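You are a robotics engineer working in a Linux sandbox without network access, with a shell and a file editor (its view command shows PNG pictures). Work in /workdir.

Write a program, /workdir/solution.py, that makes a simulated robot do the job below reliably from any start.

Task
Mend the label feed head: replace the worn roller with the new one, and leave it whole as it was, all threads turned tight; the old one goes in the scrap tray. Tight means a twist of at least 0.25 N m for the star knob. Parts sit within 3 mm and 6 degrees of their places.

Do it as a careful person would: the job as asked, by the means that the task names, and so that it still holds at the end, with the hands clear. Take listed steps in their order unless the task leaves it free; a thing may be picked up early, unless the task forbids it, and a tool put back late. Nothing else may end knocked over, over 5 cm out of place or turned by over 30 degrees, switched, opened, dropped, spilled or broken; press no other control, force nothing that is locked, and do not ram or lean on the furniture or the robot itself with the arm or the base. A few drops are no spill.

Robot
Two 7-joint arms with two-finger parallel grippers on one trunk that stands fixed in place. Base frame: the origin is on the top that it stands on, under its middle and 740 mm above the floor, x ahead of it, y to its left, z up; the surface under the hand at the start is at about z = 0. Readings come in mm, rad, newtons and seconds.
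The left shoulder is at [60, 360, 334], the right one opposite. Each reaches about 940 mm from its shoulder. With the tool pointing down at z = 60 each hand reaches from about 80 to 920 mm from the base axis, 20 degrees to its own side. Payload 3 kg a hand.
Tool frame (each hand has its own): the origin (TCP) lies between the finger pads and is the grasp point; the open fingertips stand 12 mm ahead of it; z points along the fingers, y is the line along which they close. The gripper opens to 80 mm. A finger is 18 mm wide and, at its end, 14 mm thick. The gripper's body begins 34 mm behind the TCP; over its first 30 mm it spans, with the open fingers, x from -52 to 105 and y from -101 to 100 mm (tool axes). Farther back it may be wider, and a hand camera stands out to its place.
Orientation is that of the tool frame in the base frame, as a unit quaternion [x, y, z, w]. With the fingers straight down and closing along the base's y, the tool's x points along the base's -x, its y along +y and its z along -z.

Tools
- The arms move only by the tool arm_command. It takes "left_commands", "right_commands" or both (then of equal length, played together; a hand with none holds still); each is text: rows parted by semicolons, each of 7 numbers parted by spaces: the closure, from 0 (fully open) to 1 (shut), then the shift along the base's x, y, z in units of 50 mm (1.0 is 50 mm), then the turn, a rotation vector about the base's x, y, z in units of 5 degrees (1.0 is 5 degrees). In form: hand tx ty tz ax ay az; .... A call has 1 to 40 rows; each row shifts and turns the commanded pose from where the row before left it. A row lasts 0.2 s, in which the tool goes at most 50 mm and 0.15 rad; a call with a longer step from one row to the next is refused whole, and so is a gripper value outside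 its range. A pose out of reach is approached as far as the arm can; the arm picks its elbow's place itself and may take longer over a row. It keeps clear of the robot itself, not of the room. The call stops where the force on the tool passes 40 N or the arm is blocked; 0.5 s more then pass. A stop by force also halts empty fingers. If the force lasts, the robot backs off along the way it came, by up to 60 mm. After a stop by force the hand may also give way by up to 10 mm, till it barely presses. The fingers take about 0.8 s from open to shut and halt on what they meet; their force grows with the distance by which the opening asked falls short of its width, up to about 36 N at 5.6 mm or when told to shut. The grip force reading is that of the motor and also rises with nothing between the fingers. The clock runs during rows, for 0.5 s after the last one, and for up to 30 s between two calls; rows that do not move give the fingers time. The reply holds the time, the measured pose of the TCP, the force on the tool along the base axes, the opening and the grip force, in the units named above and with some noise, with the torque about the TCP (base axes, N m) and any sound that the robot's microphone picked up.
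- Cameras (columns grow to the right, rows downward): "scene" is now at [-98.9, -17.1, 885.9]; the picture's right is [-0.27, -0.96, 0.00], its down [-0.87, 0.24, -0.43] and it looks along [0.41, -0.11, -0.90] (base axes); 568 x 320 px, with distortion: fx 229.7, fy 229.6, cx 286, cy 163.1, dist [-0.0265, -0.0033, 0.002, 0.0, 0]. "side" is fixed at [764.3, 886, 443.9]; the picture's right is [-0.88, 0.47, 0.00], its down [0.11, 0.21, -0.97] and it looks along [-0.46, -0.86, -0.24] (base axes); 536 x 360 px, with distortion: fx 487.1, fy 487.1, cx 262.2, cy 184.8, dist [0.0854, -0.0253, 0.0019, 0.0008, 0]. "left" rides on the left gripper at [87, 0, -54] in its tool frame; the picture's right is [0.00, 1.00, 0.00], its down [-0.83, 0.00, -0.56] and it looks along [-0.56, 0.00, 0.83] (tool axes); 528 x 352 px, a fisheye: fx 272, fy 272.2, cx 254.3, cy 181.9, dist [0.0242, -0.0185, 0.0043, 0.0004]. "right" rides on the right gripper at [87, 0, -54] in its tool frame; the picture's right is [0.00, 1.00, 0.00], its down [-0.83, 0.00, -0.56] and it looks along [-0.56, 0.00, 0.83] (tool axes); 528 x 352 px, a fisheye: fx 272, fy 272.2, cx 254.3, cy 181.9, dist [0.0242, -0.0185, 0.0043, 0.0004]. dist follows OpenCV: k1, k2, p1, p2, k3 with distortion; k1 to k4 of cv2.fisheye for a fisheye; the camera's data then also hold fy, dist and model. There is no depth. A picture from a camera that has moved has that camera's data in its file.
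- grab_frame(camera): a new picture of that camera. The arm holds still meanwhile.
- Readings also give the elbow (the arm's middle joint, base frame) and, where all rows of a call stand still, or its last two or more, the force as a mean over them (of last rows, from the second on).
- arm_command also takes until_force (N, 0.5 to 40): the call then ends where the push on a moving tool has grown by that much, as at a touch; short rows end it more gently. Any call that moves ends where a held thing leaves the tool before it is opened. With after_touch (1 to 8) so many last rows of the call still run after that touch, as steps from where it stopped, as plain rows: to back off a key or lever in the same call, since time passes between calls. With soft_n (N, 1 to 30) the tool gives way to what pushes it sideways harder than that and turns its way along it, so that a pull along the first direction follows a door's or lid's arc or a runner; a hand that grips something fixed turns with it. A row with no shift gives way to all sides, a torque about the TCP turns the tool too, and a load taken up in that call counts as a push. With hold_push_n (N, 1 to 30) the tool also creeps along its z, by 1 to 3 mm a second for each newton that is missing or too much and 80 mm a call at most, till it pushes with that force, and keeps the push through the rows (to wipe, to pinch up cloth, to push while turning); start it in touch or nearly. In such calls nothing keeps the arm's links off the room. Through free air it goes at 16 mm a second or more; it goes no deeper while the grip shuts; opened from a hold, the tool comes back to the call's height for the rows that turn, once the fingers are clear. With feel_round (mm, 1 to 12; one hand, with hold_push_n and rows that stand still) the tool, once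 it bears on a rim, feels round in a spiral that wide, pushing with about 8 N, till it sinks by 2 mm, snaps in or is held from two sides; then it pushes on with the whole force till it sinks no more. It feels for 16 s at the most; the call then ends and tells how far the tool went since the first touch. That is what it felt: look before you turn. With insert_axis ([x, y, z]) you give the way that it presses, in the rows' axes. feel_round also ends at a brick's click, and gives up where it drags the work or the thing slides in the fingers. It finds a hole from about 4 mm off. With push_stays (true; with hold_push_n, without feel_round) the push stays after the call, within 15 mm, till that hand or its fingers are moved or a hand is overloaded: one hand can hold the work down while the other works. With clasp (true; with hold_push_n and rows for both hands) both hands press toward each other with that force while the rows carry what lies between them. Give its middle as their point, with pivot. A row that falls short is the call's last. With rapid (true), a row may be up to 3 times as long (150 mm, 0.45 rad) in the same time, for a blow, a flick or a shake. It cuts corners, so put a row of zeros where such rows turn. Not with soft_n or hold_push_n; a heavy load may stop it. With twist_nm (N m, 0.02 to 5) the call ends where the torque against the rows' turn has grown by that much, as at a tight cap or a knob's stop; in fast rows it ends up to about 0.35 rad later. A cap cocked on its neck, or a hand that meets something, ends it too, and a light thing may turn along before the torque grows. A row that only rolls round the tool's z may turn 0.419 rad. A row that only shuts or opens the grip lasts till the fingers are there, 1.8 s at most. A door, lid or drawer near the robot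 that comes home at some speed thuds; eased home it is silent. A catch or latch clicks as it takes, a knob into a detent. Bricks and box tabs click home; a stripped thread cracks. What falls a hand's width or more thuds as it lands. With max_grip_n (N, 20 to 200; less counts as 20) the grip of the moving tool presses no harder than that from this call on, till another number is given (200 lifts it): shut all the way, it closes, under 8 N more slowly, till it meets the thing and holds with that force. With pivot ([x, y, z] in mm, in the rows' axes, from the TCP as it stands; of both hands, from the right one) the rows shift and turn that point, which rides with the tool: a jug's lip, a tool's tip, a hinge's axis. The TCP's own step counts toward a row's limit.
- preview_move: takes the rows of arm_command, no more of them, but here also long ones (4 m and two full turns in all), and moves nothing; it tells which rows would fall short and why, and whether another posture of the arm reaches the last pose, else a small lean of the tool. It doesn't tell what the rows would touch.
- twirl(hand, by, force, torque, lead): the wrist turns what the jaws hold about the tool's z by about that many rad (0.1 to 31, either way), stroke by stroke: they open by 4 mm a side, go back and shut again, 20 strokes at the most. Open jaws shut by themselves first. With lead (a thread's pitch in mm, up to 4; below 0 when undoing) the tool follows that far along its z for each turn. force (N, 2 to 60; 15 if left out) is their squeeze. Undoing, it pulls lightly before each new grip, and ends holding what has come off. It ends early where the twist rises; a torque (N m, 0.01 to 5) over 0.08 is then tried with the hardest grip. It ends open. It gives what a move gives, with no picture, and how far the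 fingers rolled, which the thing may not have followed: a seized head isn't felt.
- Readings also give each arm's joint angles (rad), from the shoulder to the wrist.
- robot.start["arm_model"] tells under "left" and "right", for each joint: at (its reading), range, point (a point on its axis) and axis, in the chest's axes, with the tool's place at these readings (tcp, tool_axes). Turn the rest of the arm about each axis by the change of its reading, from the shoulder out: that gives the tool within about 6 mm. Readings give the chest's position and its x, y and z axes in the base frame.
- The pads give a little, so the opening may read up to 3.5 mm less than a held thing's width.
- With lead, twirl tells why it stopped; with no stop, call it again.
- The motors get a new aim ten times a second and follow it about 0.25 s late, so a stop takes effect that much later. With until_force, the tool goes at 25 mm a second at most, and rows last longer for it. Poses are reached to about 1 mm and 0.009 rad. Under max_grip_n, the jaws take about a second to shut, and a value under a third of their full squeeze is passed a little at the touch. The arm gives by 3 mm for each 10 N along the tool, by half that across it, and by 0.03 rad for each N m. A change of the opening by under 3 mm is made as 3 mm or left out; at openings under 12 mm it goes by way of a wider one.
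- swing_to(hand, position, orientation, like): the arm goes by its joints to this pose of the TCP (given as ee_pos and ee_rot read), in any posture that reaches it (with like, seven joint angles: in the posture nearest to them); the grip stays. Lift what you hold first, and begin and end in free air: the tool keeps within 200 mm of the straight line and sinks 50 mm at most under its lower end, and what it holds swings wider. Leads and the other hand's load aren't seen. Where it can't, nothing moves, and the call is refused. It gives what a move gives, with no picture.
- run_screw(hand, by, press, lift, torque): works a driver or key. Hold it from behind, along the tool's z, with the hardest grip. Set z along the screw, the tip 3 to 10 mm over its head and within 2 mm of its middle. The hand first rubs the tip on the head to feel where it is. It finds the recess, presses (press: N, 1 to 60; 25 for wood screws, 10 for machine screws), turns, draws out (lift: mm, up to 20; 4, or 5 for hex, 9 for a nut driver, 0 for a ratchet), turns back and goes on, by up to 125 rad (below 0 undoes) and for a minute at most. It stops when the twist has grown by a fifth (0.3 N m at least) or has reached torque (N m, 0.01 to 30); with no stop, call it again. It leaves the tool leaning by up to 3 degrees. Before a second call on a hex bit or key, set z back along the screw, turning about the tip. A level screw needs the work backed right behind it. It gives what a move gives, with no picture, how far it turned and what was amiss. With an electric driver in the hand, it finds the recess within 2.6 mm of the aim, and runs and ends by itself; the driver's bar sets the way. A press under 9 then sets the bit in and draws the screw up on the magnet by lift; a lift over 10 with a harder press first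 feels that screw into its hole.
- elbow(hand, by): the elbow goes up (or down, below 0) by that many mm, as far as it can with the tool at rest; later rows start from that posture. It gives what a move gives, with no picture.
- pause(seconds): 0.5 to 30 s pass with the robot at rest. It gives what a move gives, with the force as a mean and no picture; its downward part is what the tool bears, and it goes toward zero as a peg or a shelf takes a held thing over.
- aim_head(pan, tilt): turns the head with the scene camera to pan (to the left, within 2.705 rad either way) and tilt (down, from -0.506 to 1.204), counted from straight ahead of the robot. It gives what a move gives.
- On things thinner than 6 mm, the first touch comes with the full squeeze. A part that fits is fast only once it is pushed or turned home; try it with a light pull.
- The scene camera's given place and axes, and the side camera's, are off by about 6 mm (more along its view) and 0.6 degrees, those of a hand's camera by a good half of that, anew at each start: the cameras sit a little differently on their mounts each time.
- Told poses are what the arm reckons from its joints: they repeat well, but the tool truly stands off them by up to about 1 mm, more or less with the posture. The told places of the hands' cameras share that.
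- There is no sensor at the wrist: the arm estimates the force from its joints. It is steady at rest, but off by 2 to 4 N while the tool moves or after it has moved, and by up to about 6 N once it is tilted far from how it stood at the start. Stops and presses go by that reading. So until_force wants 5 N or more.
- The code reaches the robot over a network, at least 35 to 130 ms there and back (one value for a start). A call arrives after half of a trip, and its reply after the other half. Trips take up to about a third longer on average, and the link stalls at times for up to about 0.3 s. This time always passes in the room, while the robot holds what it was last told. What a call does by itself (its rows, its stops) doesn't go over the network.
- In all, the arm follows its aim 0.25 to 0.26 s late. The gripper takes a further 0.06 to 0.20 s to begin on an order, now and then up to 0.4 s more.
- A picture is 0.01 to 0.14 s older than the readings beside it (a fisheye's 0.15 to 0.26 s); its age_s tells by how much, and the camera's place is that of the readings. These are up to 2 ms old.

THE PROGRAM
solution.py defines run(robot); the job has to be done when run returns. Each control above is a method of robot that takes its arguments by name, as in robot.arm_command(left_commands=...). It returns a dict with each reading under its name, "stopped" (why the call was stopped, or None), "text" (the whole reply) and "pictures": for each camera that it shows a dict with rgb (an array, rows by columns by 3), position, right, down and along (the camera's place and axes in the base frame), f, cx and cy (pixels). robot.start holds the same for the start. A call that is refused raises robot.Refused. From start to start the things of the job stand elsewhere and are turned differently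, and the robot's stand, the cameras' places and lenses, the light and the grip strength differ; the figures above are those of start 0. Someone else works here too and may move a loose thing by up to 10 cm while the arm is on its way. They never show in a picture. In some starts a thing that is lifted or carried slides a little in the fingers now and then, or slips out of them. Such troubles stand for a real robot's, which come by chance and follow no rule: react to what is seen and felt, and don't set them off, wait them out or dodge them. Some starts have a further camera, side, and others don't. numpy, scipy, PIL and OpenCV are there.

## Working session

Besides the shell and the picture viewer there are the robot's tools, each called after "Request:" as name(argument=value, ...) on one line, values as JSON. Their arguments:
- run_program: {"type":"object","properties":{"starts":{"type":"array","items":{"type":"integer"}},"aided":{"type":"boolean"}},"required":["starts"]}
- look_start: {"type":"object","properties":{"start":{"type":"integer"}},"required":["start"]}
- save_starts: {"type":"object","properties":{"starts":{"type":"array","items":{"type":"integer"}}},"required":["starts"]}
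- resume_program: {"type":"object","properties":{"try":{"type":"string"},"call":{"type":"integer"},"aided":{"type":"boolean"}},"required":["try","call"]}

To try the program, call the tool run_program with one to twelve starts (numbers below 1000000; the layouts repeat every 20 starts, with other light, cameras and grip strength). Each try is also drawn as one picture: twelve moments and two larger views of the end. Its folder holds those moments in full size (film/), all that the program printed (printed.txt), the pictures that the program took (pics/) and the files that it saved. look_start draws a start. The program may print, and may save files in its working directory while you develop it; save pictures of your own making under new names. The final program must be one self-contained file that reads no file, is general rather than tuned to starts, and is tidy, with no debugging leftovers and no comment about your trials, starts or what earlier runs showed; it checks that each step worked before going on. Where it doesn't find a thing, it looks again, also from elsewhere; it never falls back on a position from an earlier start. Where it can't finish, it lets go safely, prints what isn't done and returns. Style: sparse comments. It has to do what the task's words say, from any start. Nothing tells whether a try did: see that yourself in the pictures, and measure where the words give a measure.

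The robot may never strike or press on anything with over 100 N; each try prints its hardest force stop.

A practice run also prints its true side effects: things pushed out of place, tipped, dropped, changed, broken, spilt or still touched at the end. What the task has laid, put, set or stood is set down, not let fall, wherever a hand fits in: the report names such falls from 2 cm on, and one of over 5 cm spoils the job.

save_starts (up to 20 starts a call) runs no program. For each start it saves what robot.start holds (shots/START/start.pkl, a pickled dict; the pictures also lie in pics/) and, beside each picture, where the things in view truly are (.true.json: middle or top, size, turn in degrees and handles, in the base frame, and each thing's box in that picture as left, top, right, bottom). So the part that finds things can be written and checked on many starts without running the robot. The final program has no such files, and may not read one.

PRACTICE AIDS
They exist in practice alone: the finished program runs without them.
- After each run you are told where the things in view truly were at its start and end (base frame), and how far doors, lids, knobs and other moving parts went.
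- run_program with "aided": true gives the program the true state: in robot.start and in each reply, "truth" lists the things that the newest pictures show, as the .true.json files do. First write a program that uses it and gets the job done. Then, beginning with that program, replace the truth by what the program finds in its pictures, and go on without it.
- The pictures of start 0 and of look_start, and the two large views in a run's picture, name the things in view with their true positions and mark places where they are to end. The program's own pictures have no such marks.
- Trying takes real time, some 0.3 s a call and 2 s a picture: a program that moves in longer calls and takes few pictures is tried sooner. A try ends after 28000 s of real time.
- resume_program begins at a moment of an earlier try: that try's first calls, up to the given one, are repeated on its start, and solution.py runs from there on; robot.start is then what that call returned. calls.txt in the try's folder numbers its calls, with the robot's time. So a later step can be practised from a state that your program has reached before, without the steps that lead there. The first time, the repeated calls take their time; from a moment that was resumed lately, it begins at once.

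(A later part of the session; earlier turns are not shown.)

View /workdir/tmp/a.png

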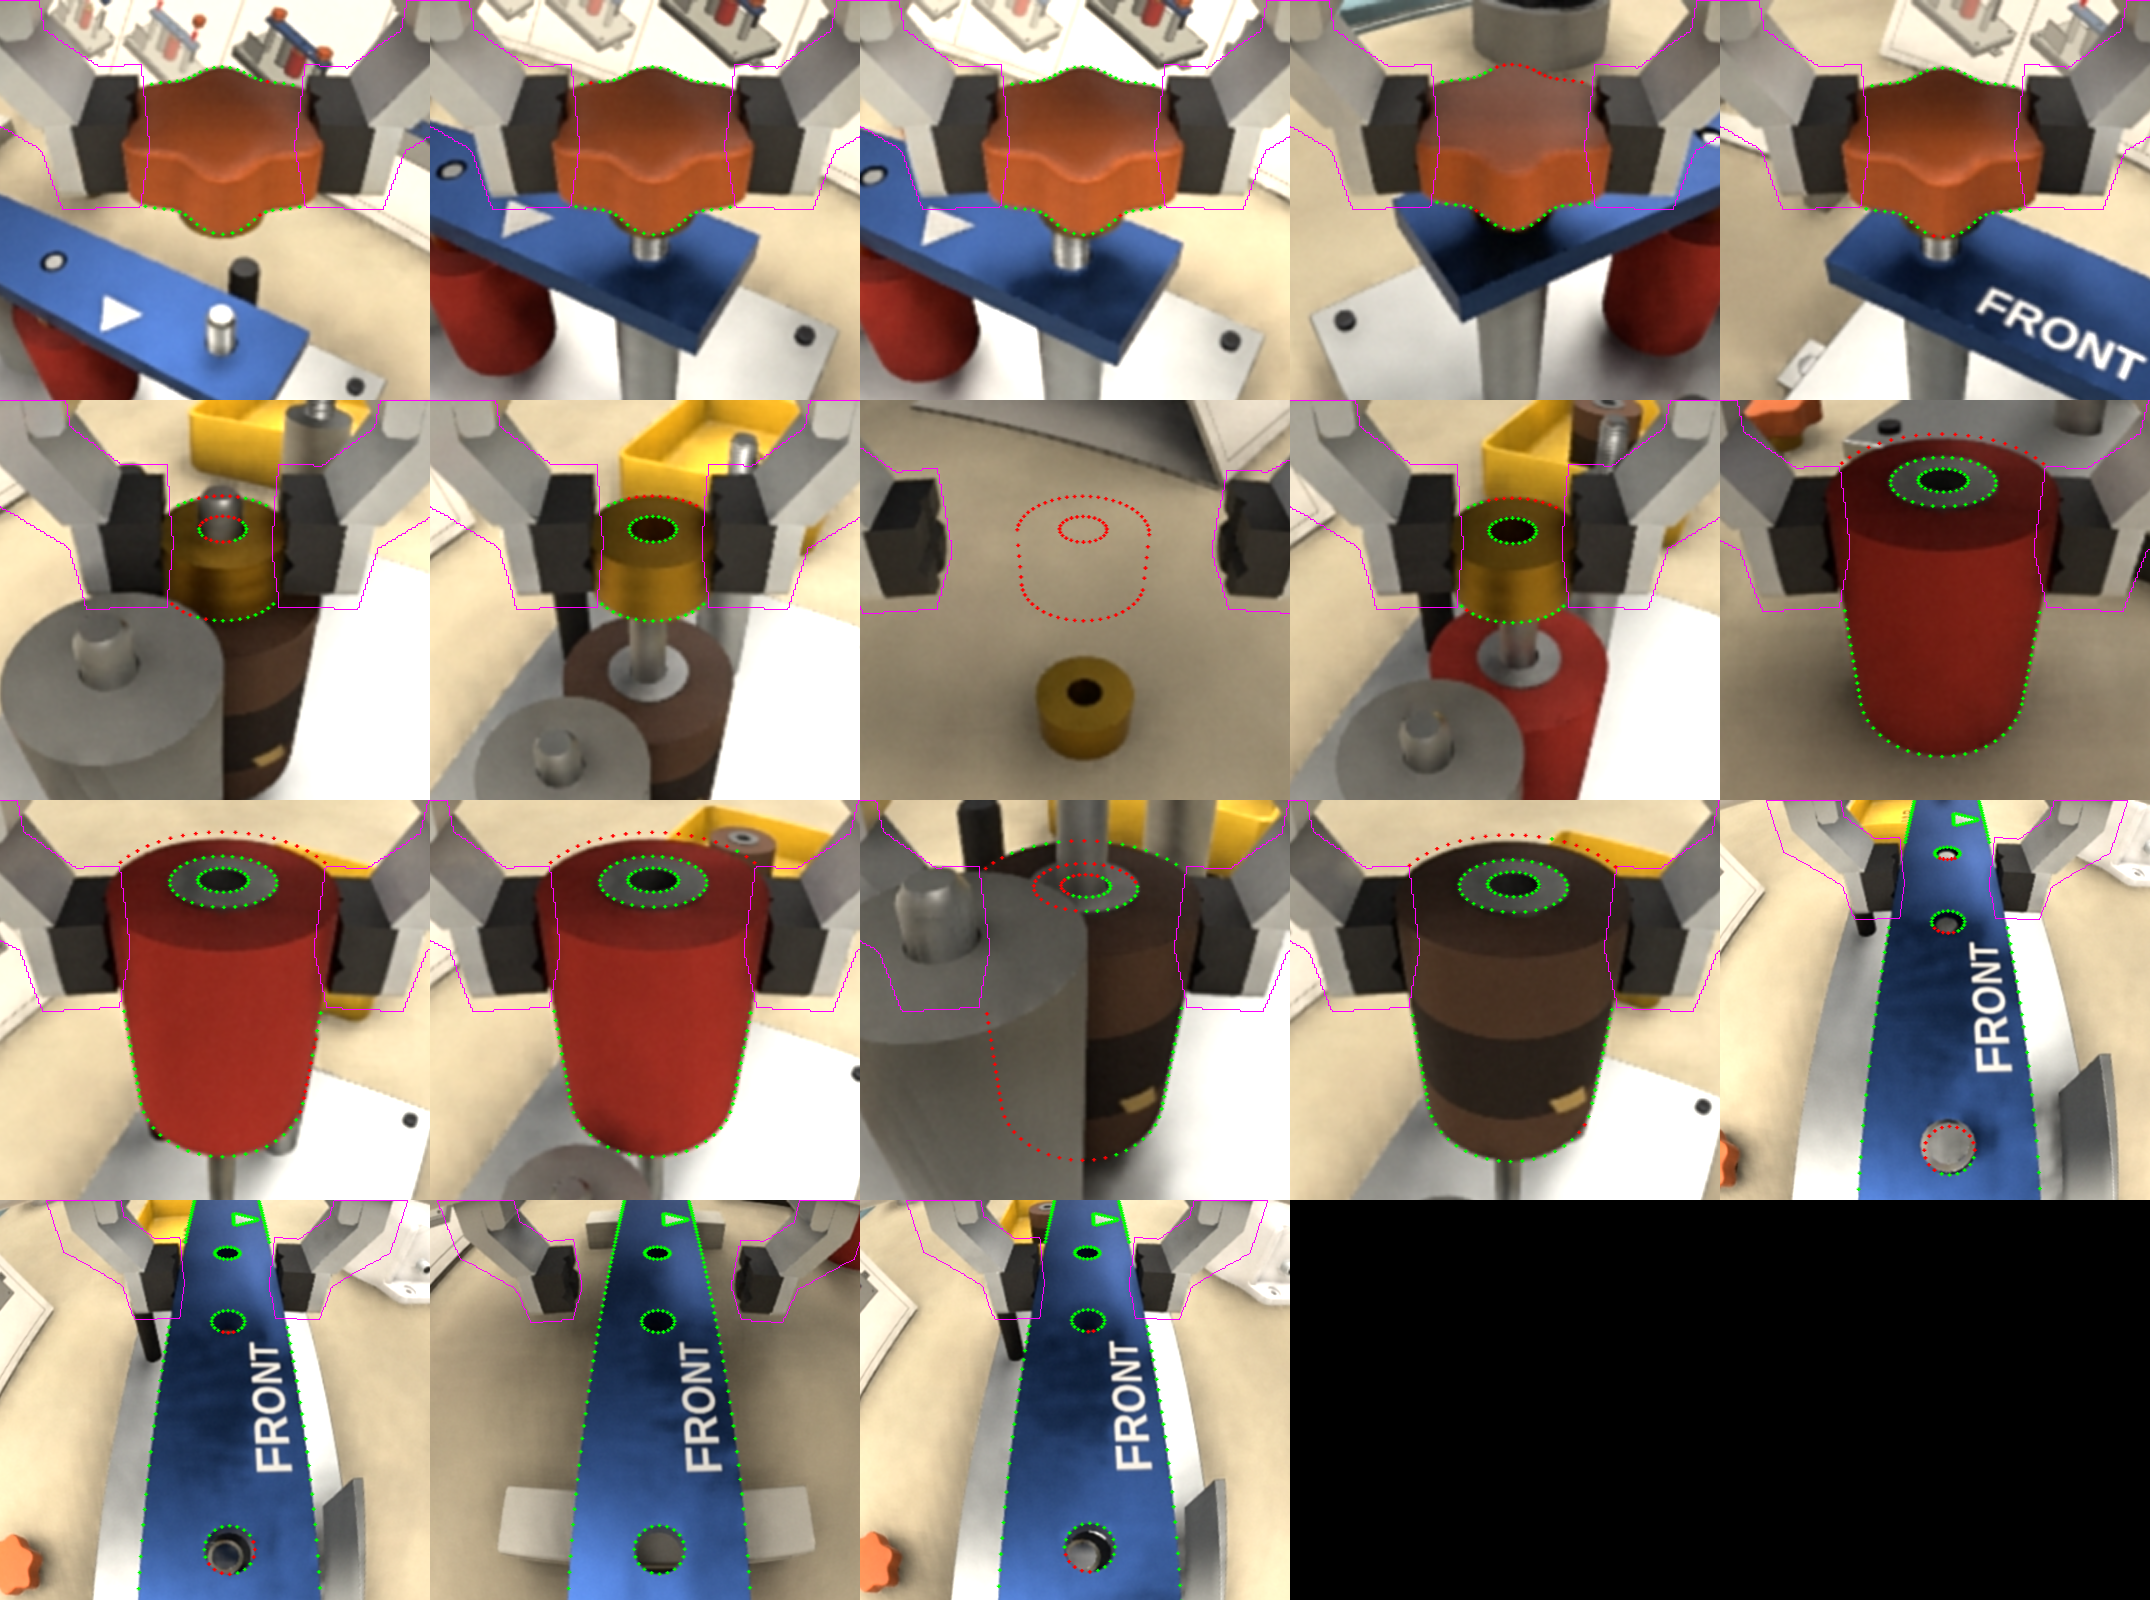

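```bash
cd /workdir && ls runs/009_start0 | head -30; cat solution.py | tail -42; grep -v '^     T' runs/009_start0/printed.txt | cut -c1-230 | sed -n 1,48p
```

```text
calls.txt
film
film.png
h_j1.pkl
h_j2.pkl
h_j3.pkl
h_k0.pkl
h_k1_0.pkl
h_k1_1.8.pkl
h_k1_3.pkl
h_k2_0.pkl
h_k2_1.pkl
h_k2_7.pkl
h_k3.pkl
h_k4.pkl
h_k5.pkl
pics
printed.txt
solution.py
    def shift(s, d, step=40):
        d = np.array(d, float); n = int(max(1, np.ceil(np.linalg.norm(d) / step)))
        return [[s.grip, *(d / n / 50), 0, 0, 0]] * n
    def still(s, n=1): return [[s.grip, 0, 0, 0, 0, 0, 0]] * n
    def snap(s, name, cam=None):
        r = s.r.grab_frame(camera=cam or s.h)
        p = r['pictures'][cam or s.h]
        pickle.dump(dict(pic=p, hand=s.h, truth=r.get('truth'), read={k: v for k, v in s.st['last'].items() if k != 'pictures'}), open(name + '.pkl', 'wb'))
        return r
    def call(s, name, **kw):
        r = getattr(s.r, name)(**kw); s.st['last'] = r
        s.show(name)
        return r
    def preview(s, *way):
        p, y = s.pos(), s.yaw(); rows = []
        for p1, y1 in way:
            p1 = np.array(p1, float)
            rows.append([s.grip, *((p1 - p) / 50), 0, 0, (y1 - y) / 5]); p, y = p1, y1
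        r = s.r.preview_move(**{s.h + '_commands': s.text(rows)})
        return r
def find(r, name):
    return [t for t in r['truth'] if t['name'] == name and 'centre' in t]

def run(robot):
    st = {'last': robot.start}
    st['last'] = robot.pause(seconds=0.5)
    L, R = Arm(robot, 'left', st), Arm(robot, 'right', st)
    def line(tag):
        r = st['last']; print(tag, f"yaw={L.yaw():.2f} Mz={r['left_moment'][2]} F={r['left_wrist_force']} w={r['left_gripper_width']}", extra(r))
    def kn():
        r = robot.grab_frame(camera='left'); print('   knob yaws', [(t['yaw'], t['centre'][2]) for t in r['truth'] if 'knob' in t['name']])
    L.grip = 0.3
    L.move(([255, -22, 126], L.yaw())); L.move(([255, -22, 126], -65), still=2); L.rows(L.spin(10) + L.still()); L.rows(L.spin(-10, step=3) + L.still(2)); line('free')
    for i in range(3):
        st['last'] = robot.pause(seconds=0.5); line('pause')
    L.grip = 1; L.rows(L.still(3)); line('shut')
    for i in range(22):
        L.rows(L.spin(-1.5 if i < 6 else -3) + L.still(2)); line('step')
        if i % 4 == 1: kn()
        if st['last']['stopped']: break
    kn()
    L.grip = 0.3; L.rows(L.still(3)); line('open'); kn()
grip t=596.2 left pos=[400.0, 329.2, 20.3] yaw=-60.16 tilt=[-0.14  0.21] F=[0.1, 1.2, 0.7] M=[-0.26, 0.09, 0.05] w=31.4 g=35.5 q7=-0.737 []
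dx 3 t=604.9 left pos=[258.3, -178.3, 140.9] yaw=29.55 tilt=[-0.25  0.05] F=[-0.1, 0.9, -0.1] M=[-0.17, 0.11, 0.12] w=31.4 g=36.3 q7=1.997 []
down t=606.4 left pos=[258.4, -178.9, 138.0] yaw=29.55 tilt=[-0.22 -0.06] F=[-0.2, 0.9, 0.9] M=[-0.13, 0.03, 0.28] w=31.4 g=35.5 q7=1.97 ["stopped in row 4 (left hand): the force on the tool changed by as much as was asked; the co
dx 1.8 t=609.7 left pos=[256.4, -178.2, 140.9] yaw=30.13 tilt=[-0.22 -0.06] F=[-0.3, 0.3, -0.3] M=[-0.1, -0.08, 0.12] w=31.4 g=35.5 q7=1.977 []
down t=611.3 left pos=[256.5, -177.4, 133.4] yaw=30.27 tilt=[ 0.14 -0.08] F=[-0.3, 5.8, 3.1] M=[-0.03, -0.05, 0.28] w=31.4 g=36.0 q7=1.986 ["stopped in row 5 (left hand): the force on the tool changed by as much as was asked; the 
dx 0 t=614.9 left pos=[254.6, -177.3, 140.8] yaw=30.13 tilt=[0. 0.] F=[0.0, 0.1, 0.1] M=[-0.14, 0.11, 0.24] w=31.4 g=35.3 q7=1.979 []
down t=616.4 left pos=[255.1, -178.5, 138.0] yaw=29.66 tilt=[0. 0.] F=[-0.1, 0.2, 1.1] M=[-0.1, 0.19, 0.14] w=31.4 g=36.0 q7=1.974 ["stopped in row 5 (left hand): the force on the tool changed by as much as was asked; the commande
preload t=617.6 left pos=[255.2, -178.6, 138.0] yaw=29.66 tilt=[0. 0.] F=[-0.2, 0.7, 3.0] M=[-0.1, 0.18, 0.13] w=31.4 g=35.6 q7=1.974 []
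stroke t=620.8 left pos=[254.6, -177.6, 135.5] yaw=-209.55 tilt=[ 0.08 -0.14] F=[-2.5, 3.6, 0.1] M=[-0.21, 0.09, 0.08] w=31.4 g=36.4 q7=-1.81 []
stroke t=627.8 left pos=[255.9, -178.0, 134.6] yaw=-210.27 tilt=[-0.2 -0.3] F=[2.0, 0.0, 0.5] M=[-0.18, 0.02, 0.19] w=31.4 g=36.1 q7=-1.827 []
stroke t=634.8 left pos=[255.8, -177.9, 133.2] yaw=-210.27 tilt=[-0.2 -0.3] F=[2.5, 1.4, -0.2] M=[-0.26, -0.11, 0.13] w=31.4 g=36.3 q7=-1.824 []
stroke t=641.6 left pos=[255.8, -178.0, 132.4] yaw=-210.38 tilt=[ 0.02 -0.36] F=[2.7, 0.1, -0.7] M=[-0.27, -0.08, 0.12] w=31.4 g=35.7 q7=-1.822 []
stroke t=648.5 left pos=[255.3, -177.6, 131.2] yaw=-210.49 tilt=[-0.17 -0.19] F=[-1.0, 4.0, -0.2] M=[-0.08, 0.06, 0.09] w=31.2 g=36.5 q7=-1.822 []
stroke t=655.5 left pos=[256.0, -178.2, 130.5] yaw=-210.38 tilt=[-0.06 -0.22] F=[2.6, -0.2, -0.4] M=[-0.29, 0.21, 0.08] w=31.4 g=36.2 q7=-1.819 []
stroke t=662.5 left pos=[255.6, -177.8, 129.4] yaw=-210.38 tilt=[ 0.22 -0.06] F=[-1.5, 5.6, 3.6] M=[-0.09, 0.0, -0.01] w=31.4 g=35.8 q7=-1.82 []
stroke t=670.0 left pos=[256.1, -178.0, 128.2] yaw=-210.60 tilt=[ 0.05 -0.25] F=[3.1, 1.0, -0.2] M=[-0.23, 0.19, 0.1] w=31.4 g=35.6 q7=-1.824 []
stroke t=677.3 left pos=[255.6, -178.0, 126.8] yaw=-210.49 tilt=[ 0.11 -0.03] F=[-1.4, 4.5, 0.6] M=[-0.16, -0.09, 0.18] w=31.2 g=36.4 q7=-1.819 []
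stroke t=684.6 left pos=[255.4, -177.8, 125.7] yaw=-210.49 tilt=[ 0.05 -0.25] F=[0.2, 4.5, -0.1] M=[-0.16, 0.21, -0.03] w=31.2 g=35.1 q7=-1.815 []
stroke t=690.8 left pos=[255.1, -177.7, 125.2] yaw=12.97 tilt=[0.21 0.14] F=[-0.9, 3.1, 1.9] M=[-0.37, 0.24, 0.1] w=31.2 g=35.7 q7=1.717 ['stopped in row 17 (left hand): the torque grew by the amount asked; the commanded pose is n
pause t=692.4 left pos=[255.1, -177.7, 125.2] yaw=13.21 tilt=[0.33 0.15] F=[-1.1, 4.7, 4.2] M=[-0.09, 0.02, 0.16] w=31.2 g=35.7 q7=1.721 []
more t=694.2 left pos=[255.1, -177.7, 125.2] yaw=10.67 tilt=[0.22 0.14] F=[-0.5, -2.6, 0.9] M=[-0.36, -0.23, 0.18] w=31.2 g=36.1 q7=1.681 []
more t=696.0 left pos=[255.3, -177.9, 125.1] yaw=7.80 tilt=[0.23 0.02] F=[0.2, 5.5, 4.4] M=[-0.01, 0.41, 0.41] w=31.2 g=35.9 q7=1.635 []
more t=697.7 left pos=[255.3, -177.9, 125.1] yaw=5.04 tilt=[0.22 0.12] F=[-0.5, 5.7, 5.3] M=[-0.13, 0.37, 0.54] w=31.4 g=35.8 q7=1.592 []
grip t=699.3 left pos=[255.3, -177.8, 125.0] yaw=4.47 tilt=[0.22 0.12] F=[-0.5, 1.6, 0.9] M=[-0.19, 0.13, 0.28] w=56.3 g=0.0 q7=1.583 []
pause t=700.9 left pos=[255.3, -177.8, 125.0] yaw=4.47 tilt=[0.22 0.12] F=[-0.4, 1.6, 0.8] M=[-0.17, 0.12, 0.29] w=56.3 g=0.1 q7=1.583 []
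grip t=711.0 left pos=[380.6, -11.2, 20.5] yaw=-90.00 tilt=[0.49 0.16] F=[0.2, 0.2, -0.9] M=[-0.1, 0.1, 0.07] w=31.4 g=36.1 q7=-0.199 []
down t=721.2 left pos=[255.8, -21.9, 137.3] yaw=29.91 tilt=[-0.27 -0.31] F=[0.2, 1.7, -0.9] M=[-0.24, 0.08, -0.03] w=31.4 g=36.5 q7=1.707 ["stopped in row 4 (left hand): the force on the tool changed by as much as was asked; the c
stroke t=726.5 left pos=[254.8, -21.6, 136.0] yaw=-209.55 tilt=[ 0.11 -0.03] F=[0.7, 1.3, 0.1] M=[-0.13, 0.08, 0.12] w=31.4 g=35.9 q7=-1.874 []
stroke t=733.6 left pos=[255.7, -22.0, 135.5] yaw=-210.13 tilt=[-0.09 -0.33] F=[2.1, 0.1, -0.2] M=[-0.22, -0.04, 0.04] w=31.2 g=35.6 q7=-1.881 []
stroke t=741.2 left pos=[255.4, -21.9, 134.4] yaw=-210.13 tilt=[ 0.27 -0.31] F=[1.7, -0.2, 0.3] M=[-0.16, -0.14, 0.1] w=31.4 g=36.3 q7=-1.883 []
stroke t=748.3 left pos=[255.5, -22.0, 133.3] yaw=-209.91 tilt=[ 0.02 -0.36] F=[2.9, -0.2, 0.7] M=[-0.33, -0.18, 0.06] w=31.4 g=35.7 q7=-1.88 []
stroke t=755.7 left pos=[255.5, -22.0, 132.1] yaw=-210.27 tilt=[-0.09 -0.33] F=[-0.5, 1.1, 0.1] M=[-0.29, -0.01, 0.05] w=31.2 g=36.0 q7=-1.878 []
stroke t=762.6 left pos=[255.6, -22.1, 131.1] yaw=-210.13 tilt=[ 0.18 -0.64] F=[2.5, -0.4, -1.2] M=[-0.14, 0.05, 0.2] w=31.4 g=36.2 q7=-1.88 []
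stroke t=769.8 left pos=[255.6, -22.1, 130.0] yaw=-210.16 tilt=[ 0.19 -0.17] F=[2.4, 0.9, -0.3] M=[-0.28, 0.05, 0.08] w=31.4 g=36.1 q7=-1.887 []
stroke t=776.8 left pos=[255.4, -21.8, 129.2] yaw=-210.16 tilt=[ 0.13 -0.39] F=[0.1, 4.1, 2.8] M=[-0.28, 0.23, 0.18] w=31.2 g=35.2 q7=-1.885 []
twirl t=824.9 left pos=[254.9, -21.7, 127.7] yaw=-124.31 tilt=[ 0.88 -0.19] F=[0.0, 1.2, -0.3] M=[-0.08, 0.21, 0.01] w=48.4 g=0.1 q7=-0.682 ['fingers rolled: 8.796', 'strokes: 6', 'stopped: the twist at the wrist rose to the torqu
real 351.51390743255615
```

```bash
cd /workdir && sed -n '/^def run/,$p' runs/009_start0/solution.py; grep -h -o "'stopped[^']*'\|\"stopped[^\"]*\"" runs/0*/printed.txt | sed 's/row [0-9]*/row N/' | sort | uniq -c; grep -h -i "reach" runs/0*/printed.txt | cut -c1-420 | sort -u | sed -n '1p;8p;20p;40p;60p'
```

```text
def run(robot):
    t0 = time.time()
    st = {'last': robot.start}
    st['last'] = robot.pause(seconds=0.5)
    L, R = Arm(robot, 'left', st), Arm(robot, 'right', st)
    L.grip = 0.3
    def obs(n, names=('knob',)):
        truth(L.snap('h_' + n), names)
    def go(p, yaw, **kw):
        L.move((p, yaw), **kw); L.move((p, yaw), still=2)
    def down(dz, f=6, step=3):
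        L.rows(L.shift([0, 0, -dz], step) + L.still(), until_force=f); L.show('down')
    def grip(g):
        L.grip = g; L.rows(L.still(3)); L.show('grip')
    def up(z, step=40):
        L.rows(L.shift([0, 0, z - L.pos()[2]], step) + L.still(2))
    def stroke(first, **kw):
        rows = []
        if not first:
            L.grip = 0.4; rows += L.still(1) + L.spin(240, step=23.9)
            L.grip = 1; rows += L.still(2)
        L.rows(rows + L.spin(-240, -1.25 * 240 / 360, step=23.9) + L.still(2), **kw); L.show('stroke')
    go([400, 330, 175], -60); go([400, 330, 20], -60); grip(1); up(175)
    go([255, -178, 175], 30); obs('k0')
    for dx in (3, 1.8, 0):
        go([255 + dx, -178, 141], 30); L.show('dx %s' % dx); down(12, 8, 2); obs('k1_%s' % dx)
        if dx: up(142, 5)
    L.rows(L.shift([0, 0, -1.5]) + L.still(2)); L.show('preload')
    for i in range(12):
        stroke(i == 0, twist_nm=0.35)
        if i in (0, 1, 7): obs('k2_%d' % i)
        if st['last']['stopped']: break
    L.call('pause', seconds=1); obs('k3')
    for i in range(3):
        L.rows(L.spin(-3, step=1) + L.still(3)); L.show('more')
        if abs(st['last']['left_moment'][2]) > 0.6: break
    obs('k4')
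    grip(0.3); L.call('pause', seconds=1); obs('k5'); up(175)
    go([380, -11, 175], -90); go([380, -11, 20], -90); grip(1); up(175)
    go([255, -22, 175], 30); go([255, -22, 141], 30); down(12, 8, 2); obs('j1')
    for i in range(8):
        stroke(i == 0, twist_nm=0.35)
        if st['last']['stopped']: break
    obs('j2')
    L.call('twirl', hand='left', by=12, force=30, lead=1.25, torque=0.45); obs('j3')
    print('real', time.time() - t0)
     20 "stopped in row N (left hand): the force on the tool changed by as much as was asked; the commanded pose now lies on the row's line, as far along as the tool got"
      1 'stopped in row N (left hand): the torque grew by the amount asked; the commanded pose is now the measured one'
     10 'stopped'
      1 'stopped: it has come off its thread and is still held'
      1 'stopped: the twist at the wrist rose to the torque asked for'
 t=31.1 right pos=[225.8, 243.6, 199.3] yaw=89.84 tilt=[-0.08 -0.08] F=[-0.2, -0.8, 0.5] M=[0.12, 0.08, -0.05] w=80.0 g=0.0 q7=0.016 ['right hand out of reach, approached as far as the arm can: row 10 (row 10: the arm would meet the other arm; short by 33.0 mm and 0.0 rad)']
left [ 330. -175.] 599 every row is in reach 
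left [ 380. -520.] 936 left hand would fall short: row 1, 2 (row 1: the arm is stretched; short by 152.0 mm and 0.262 rad; no clear posture reaches the last pose from here) 
right [ 380. -520.] 358 every row is in reach 
```

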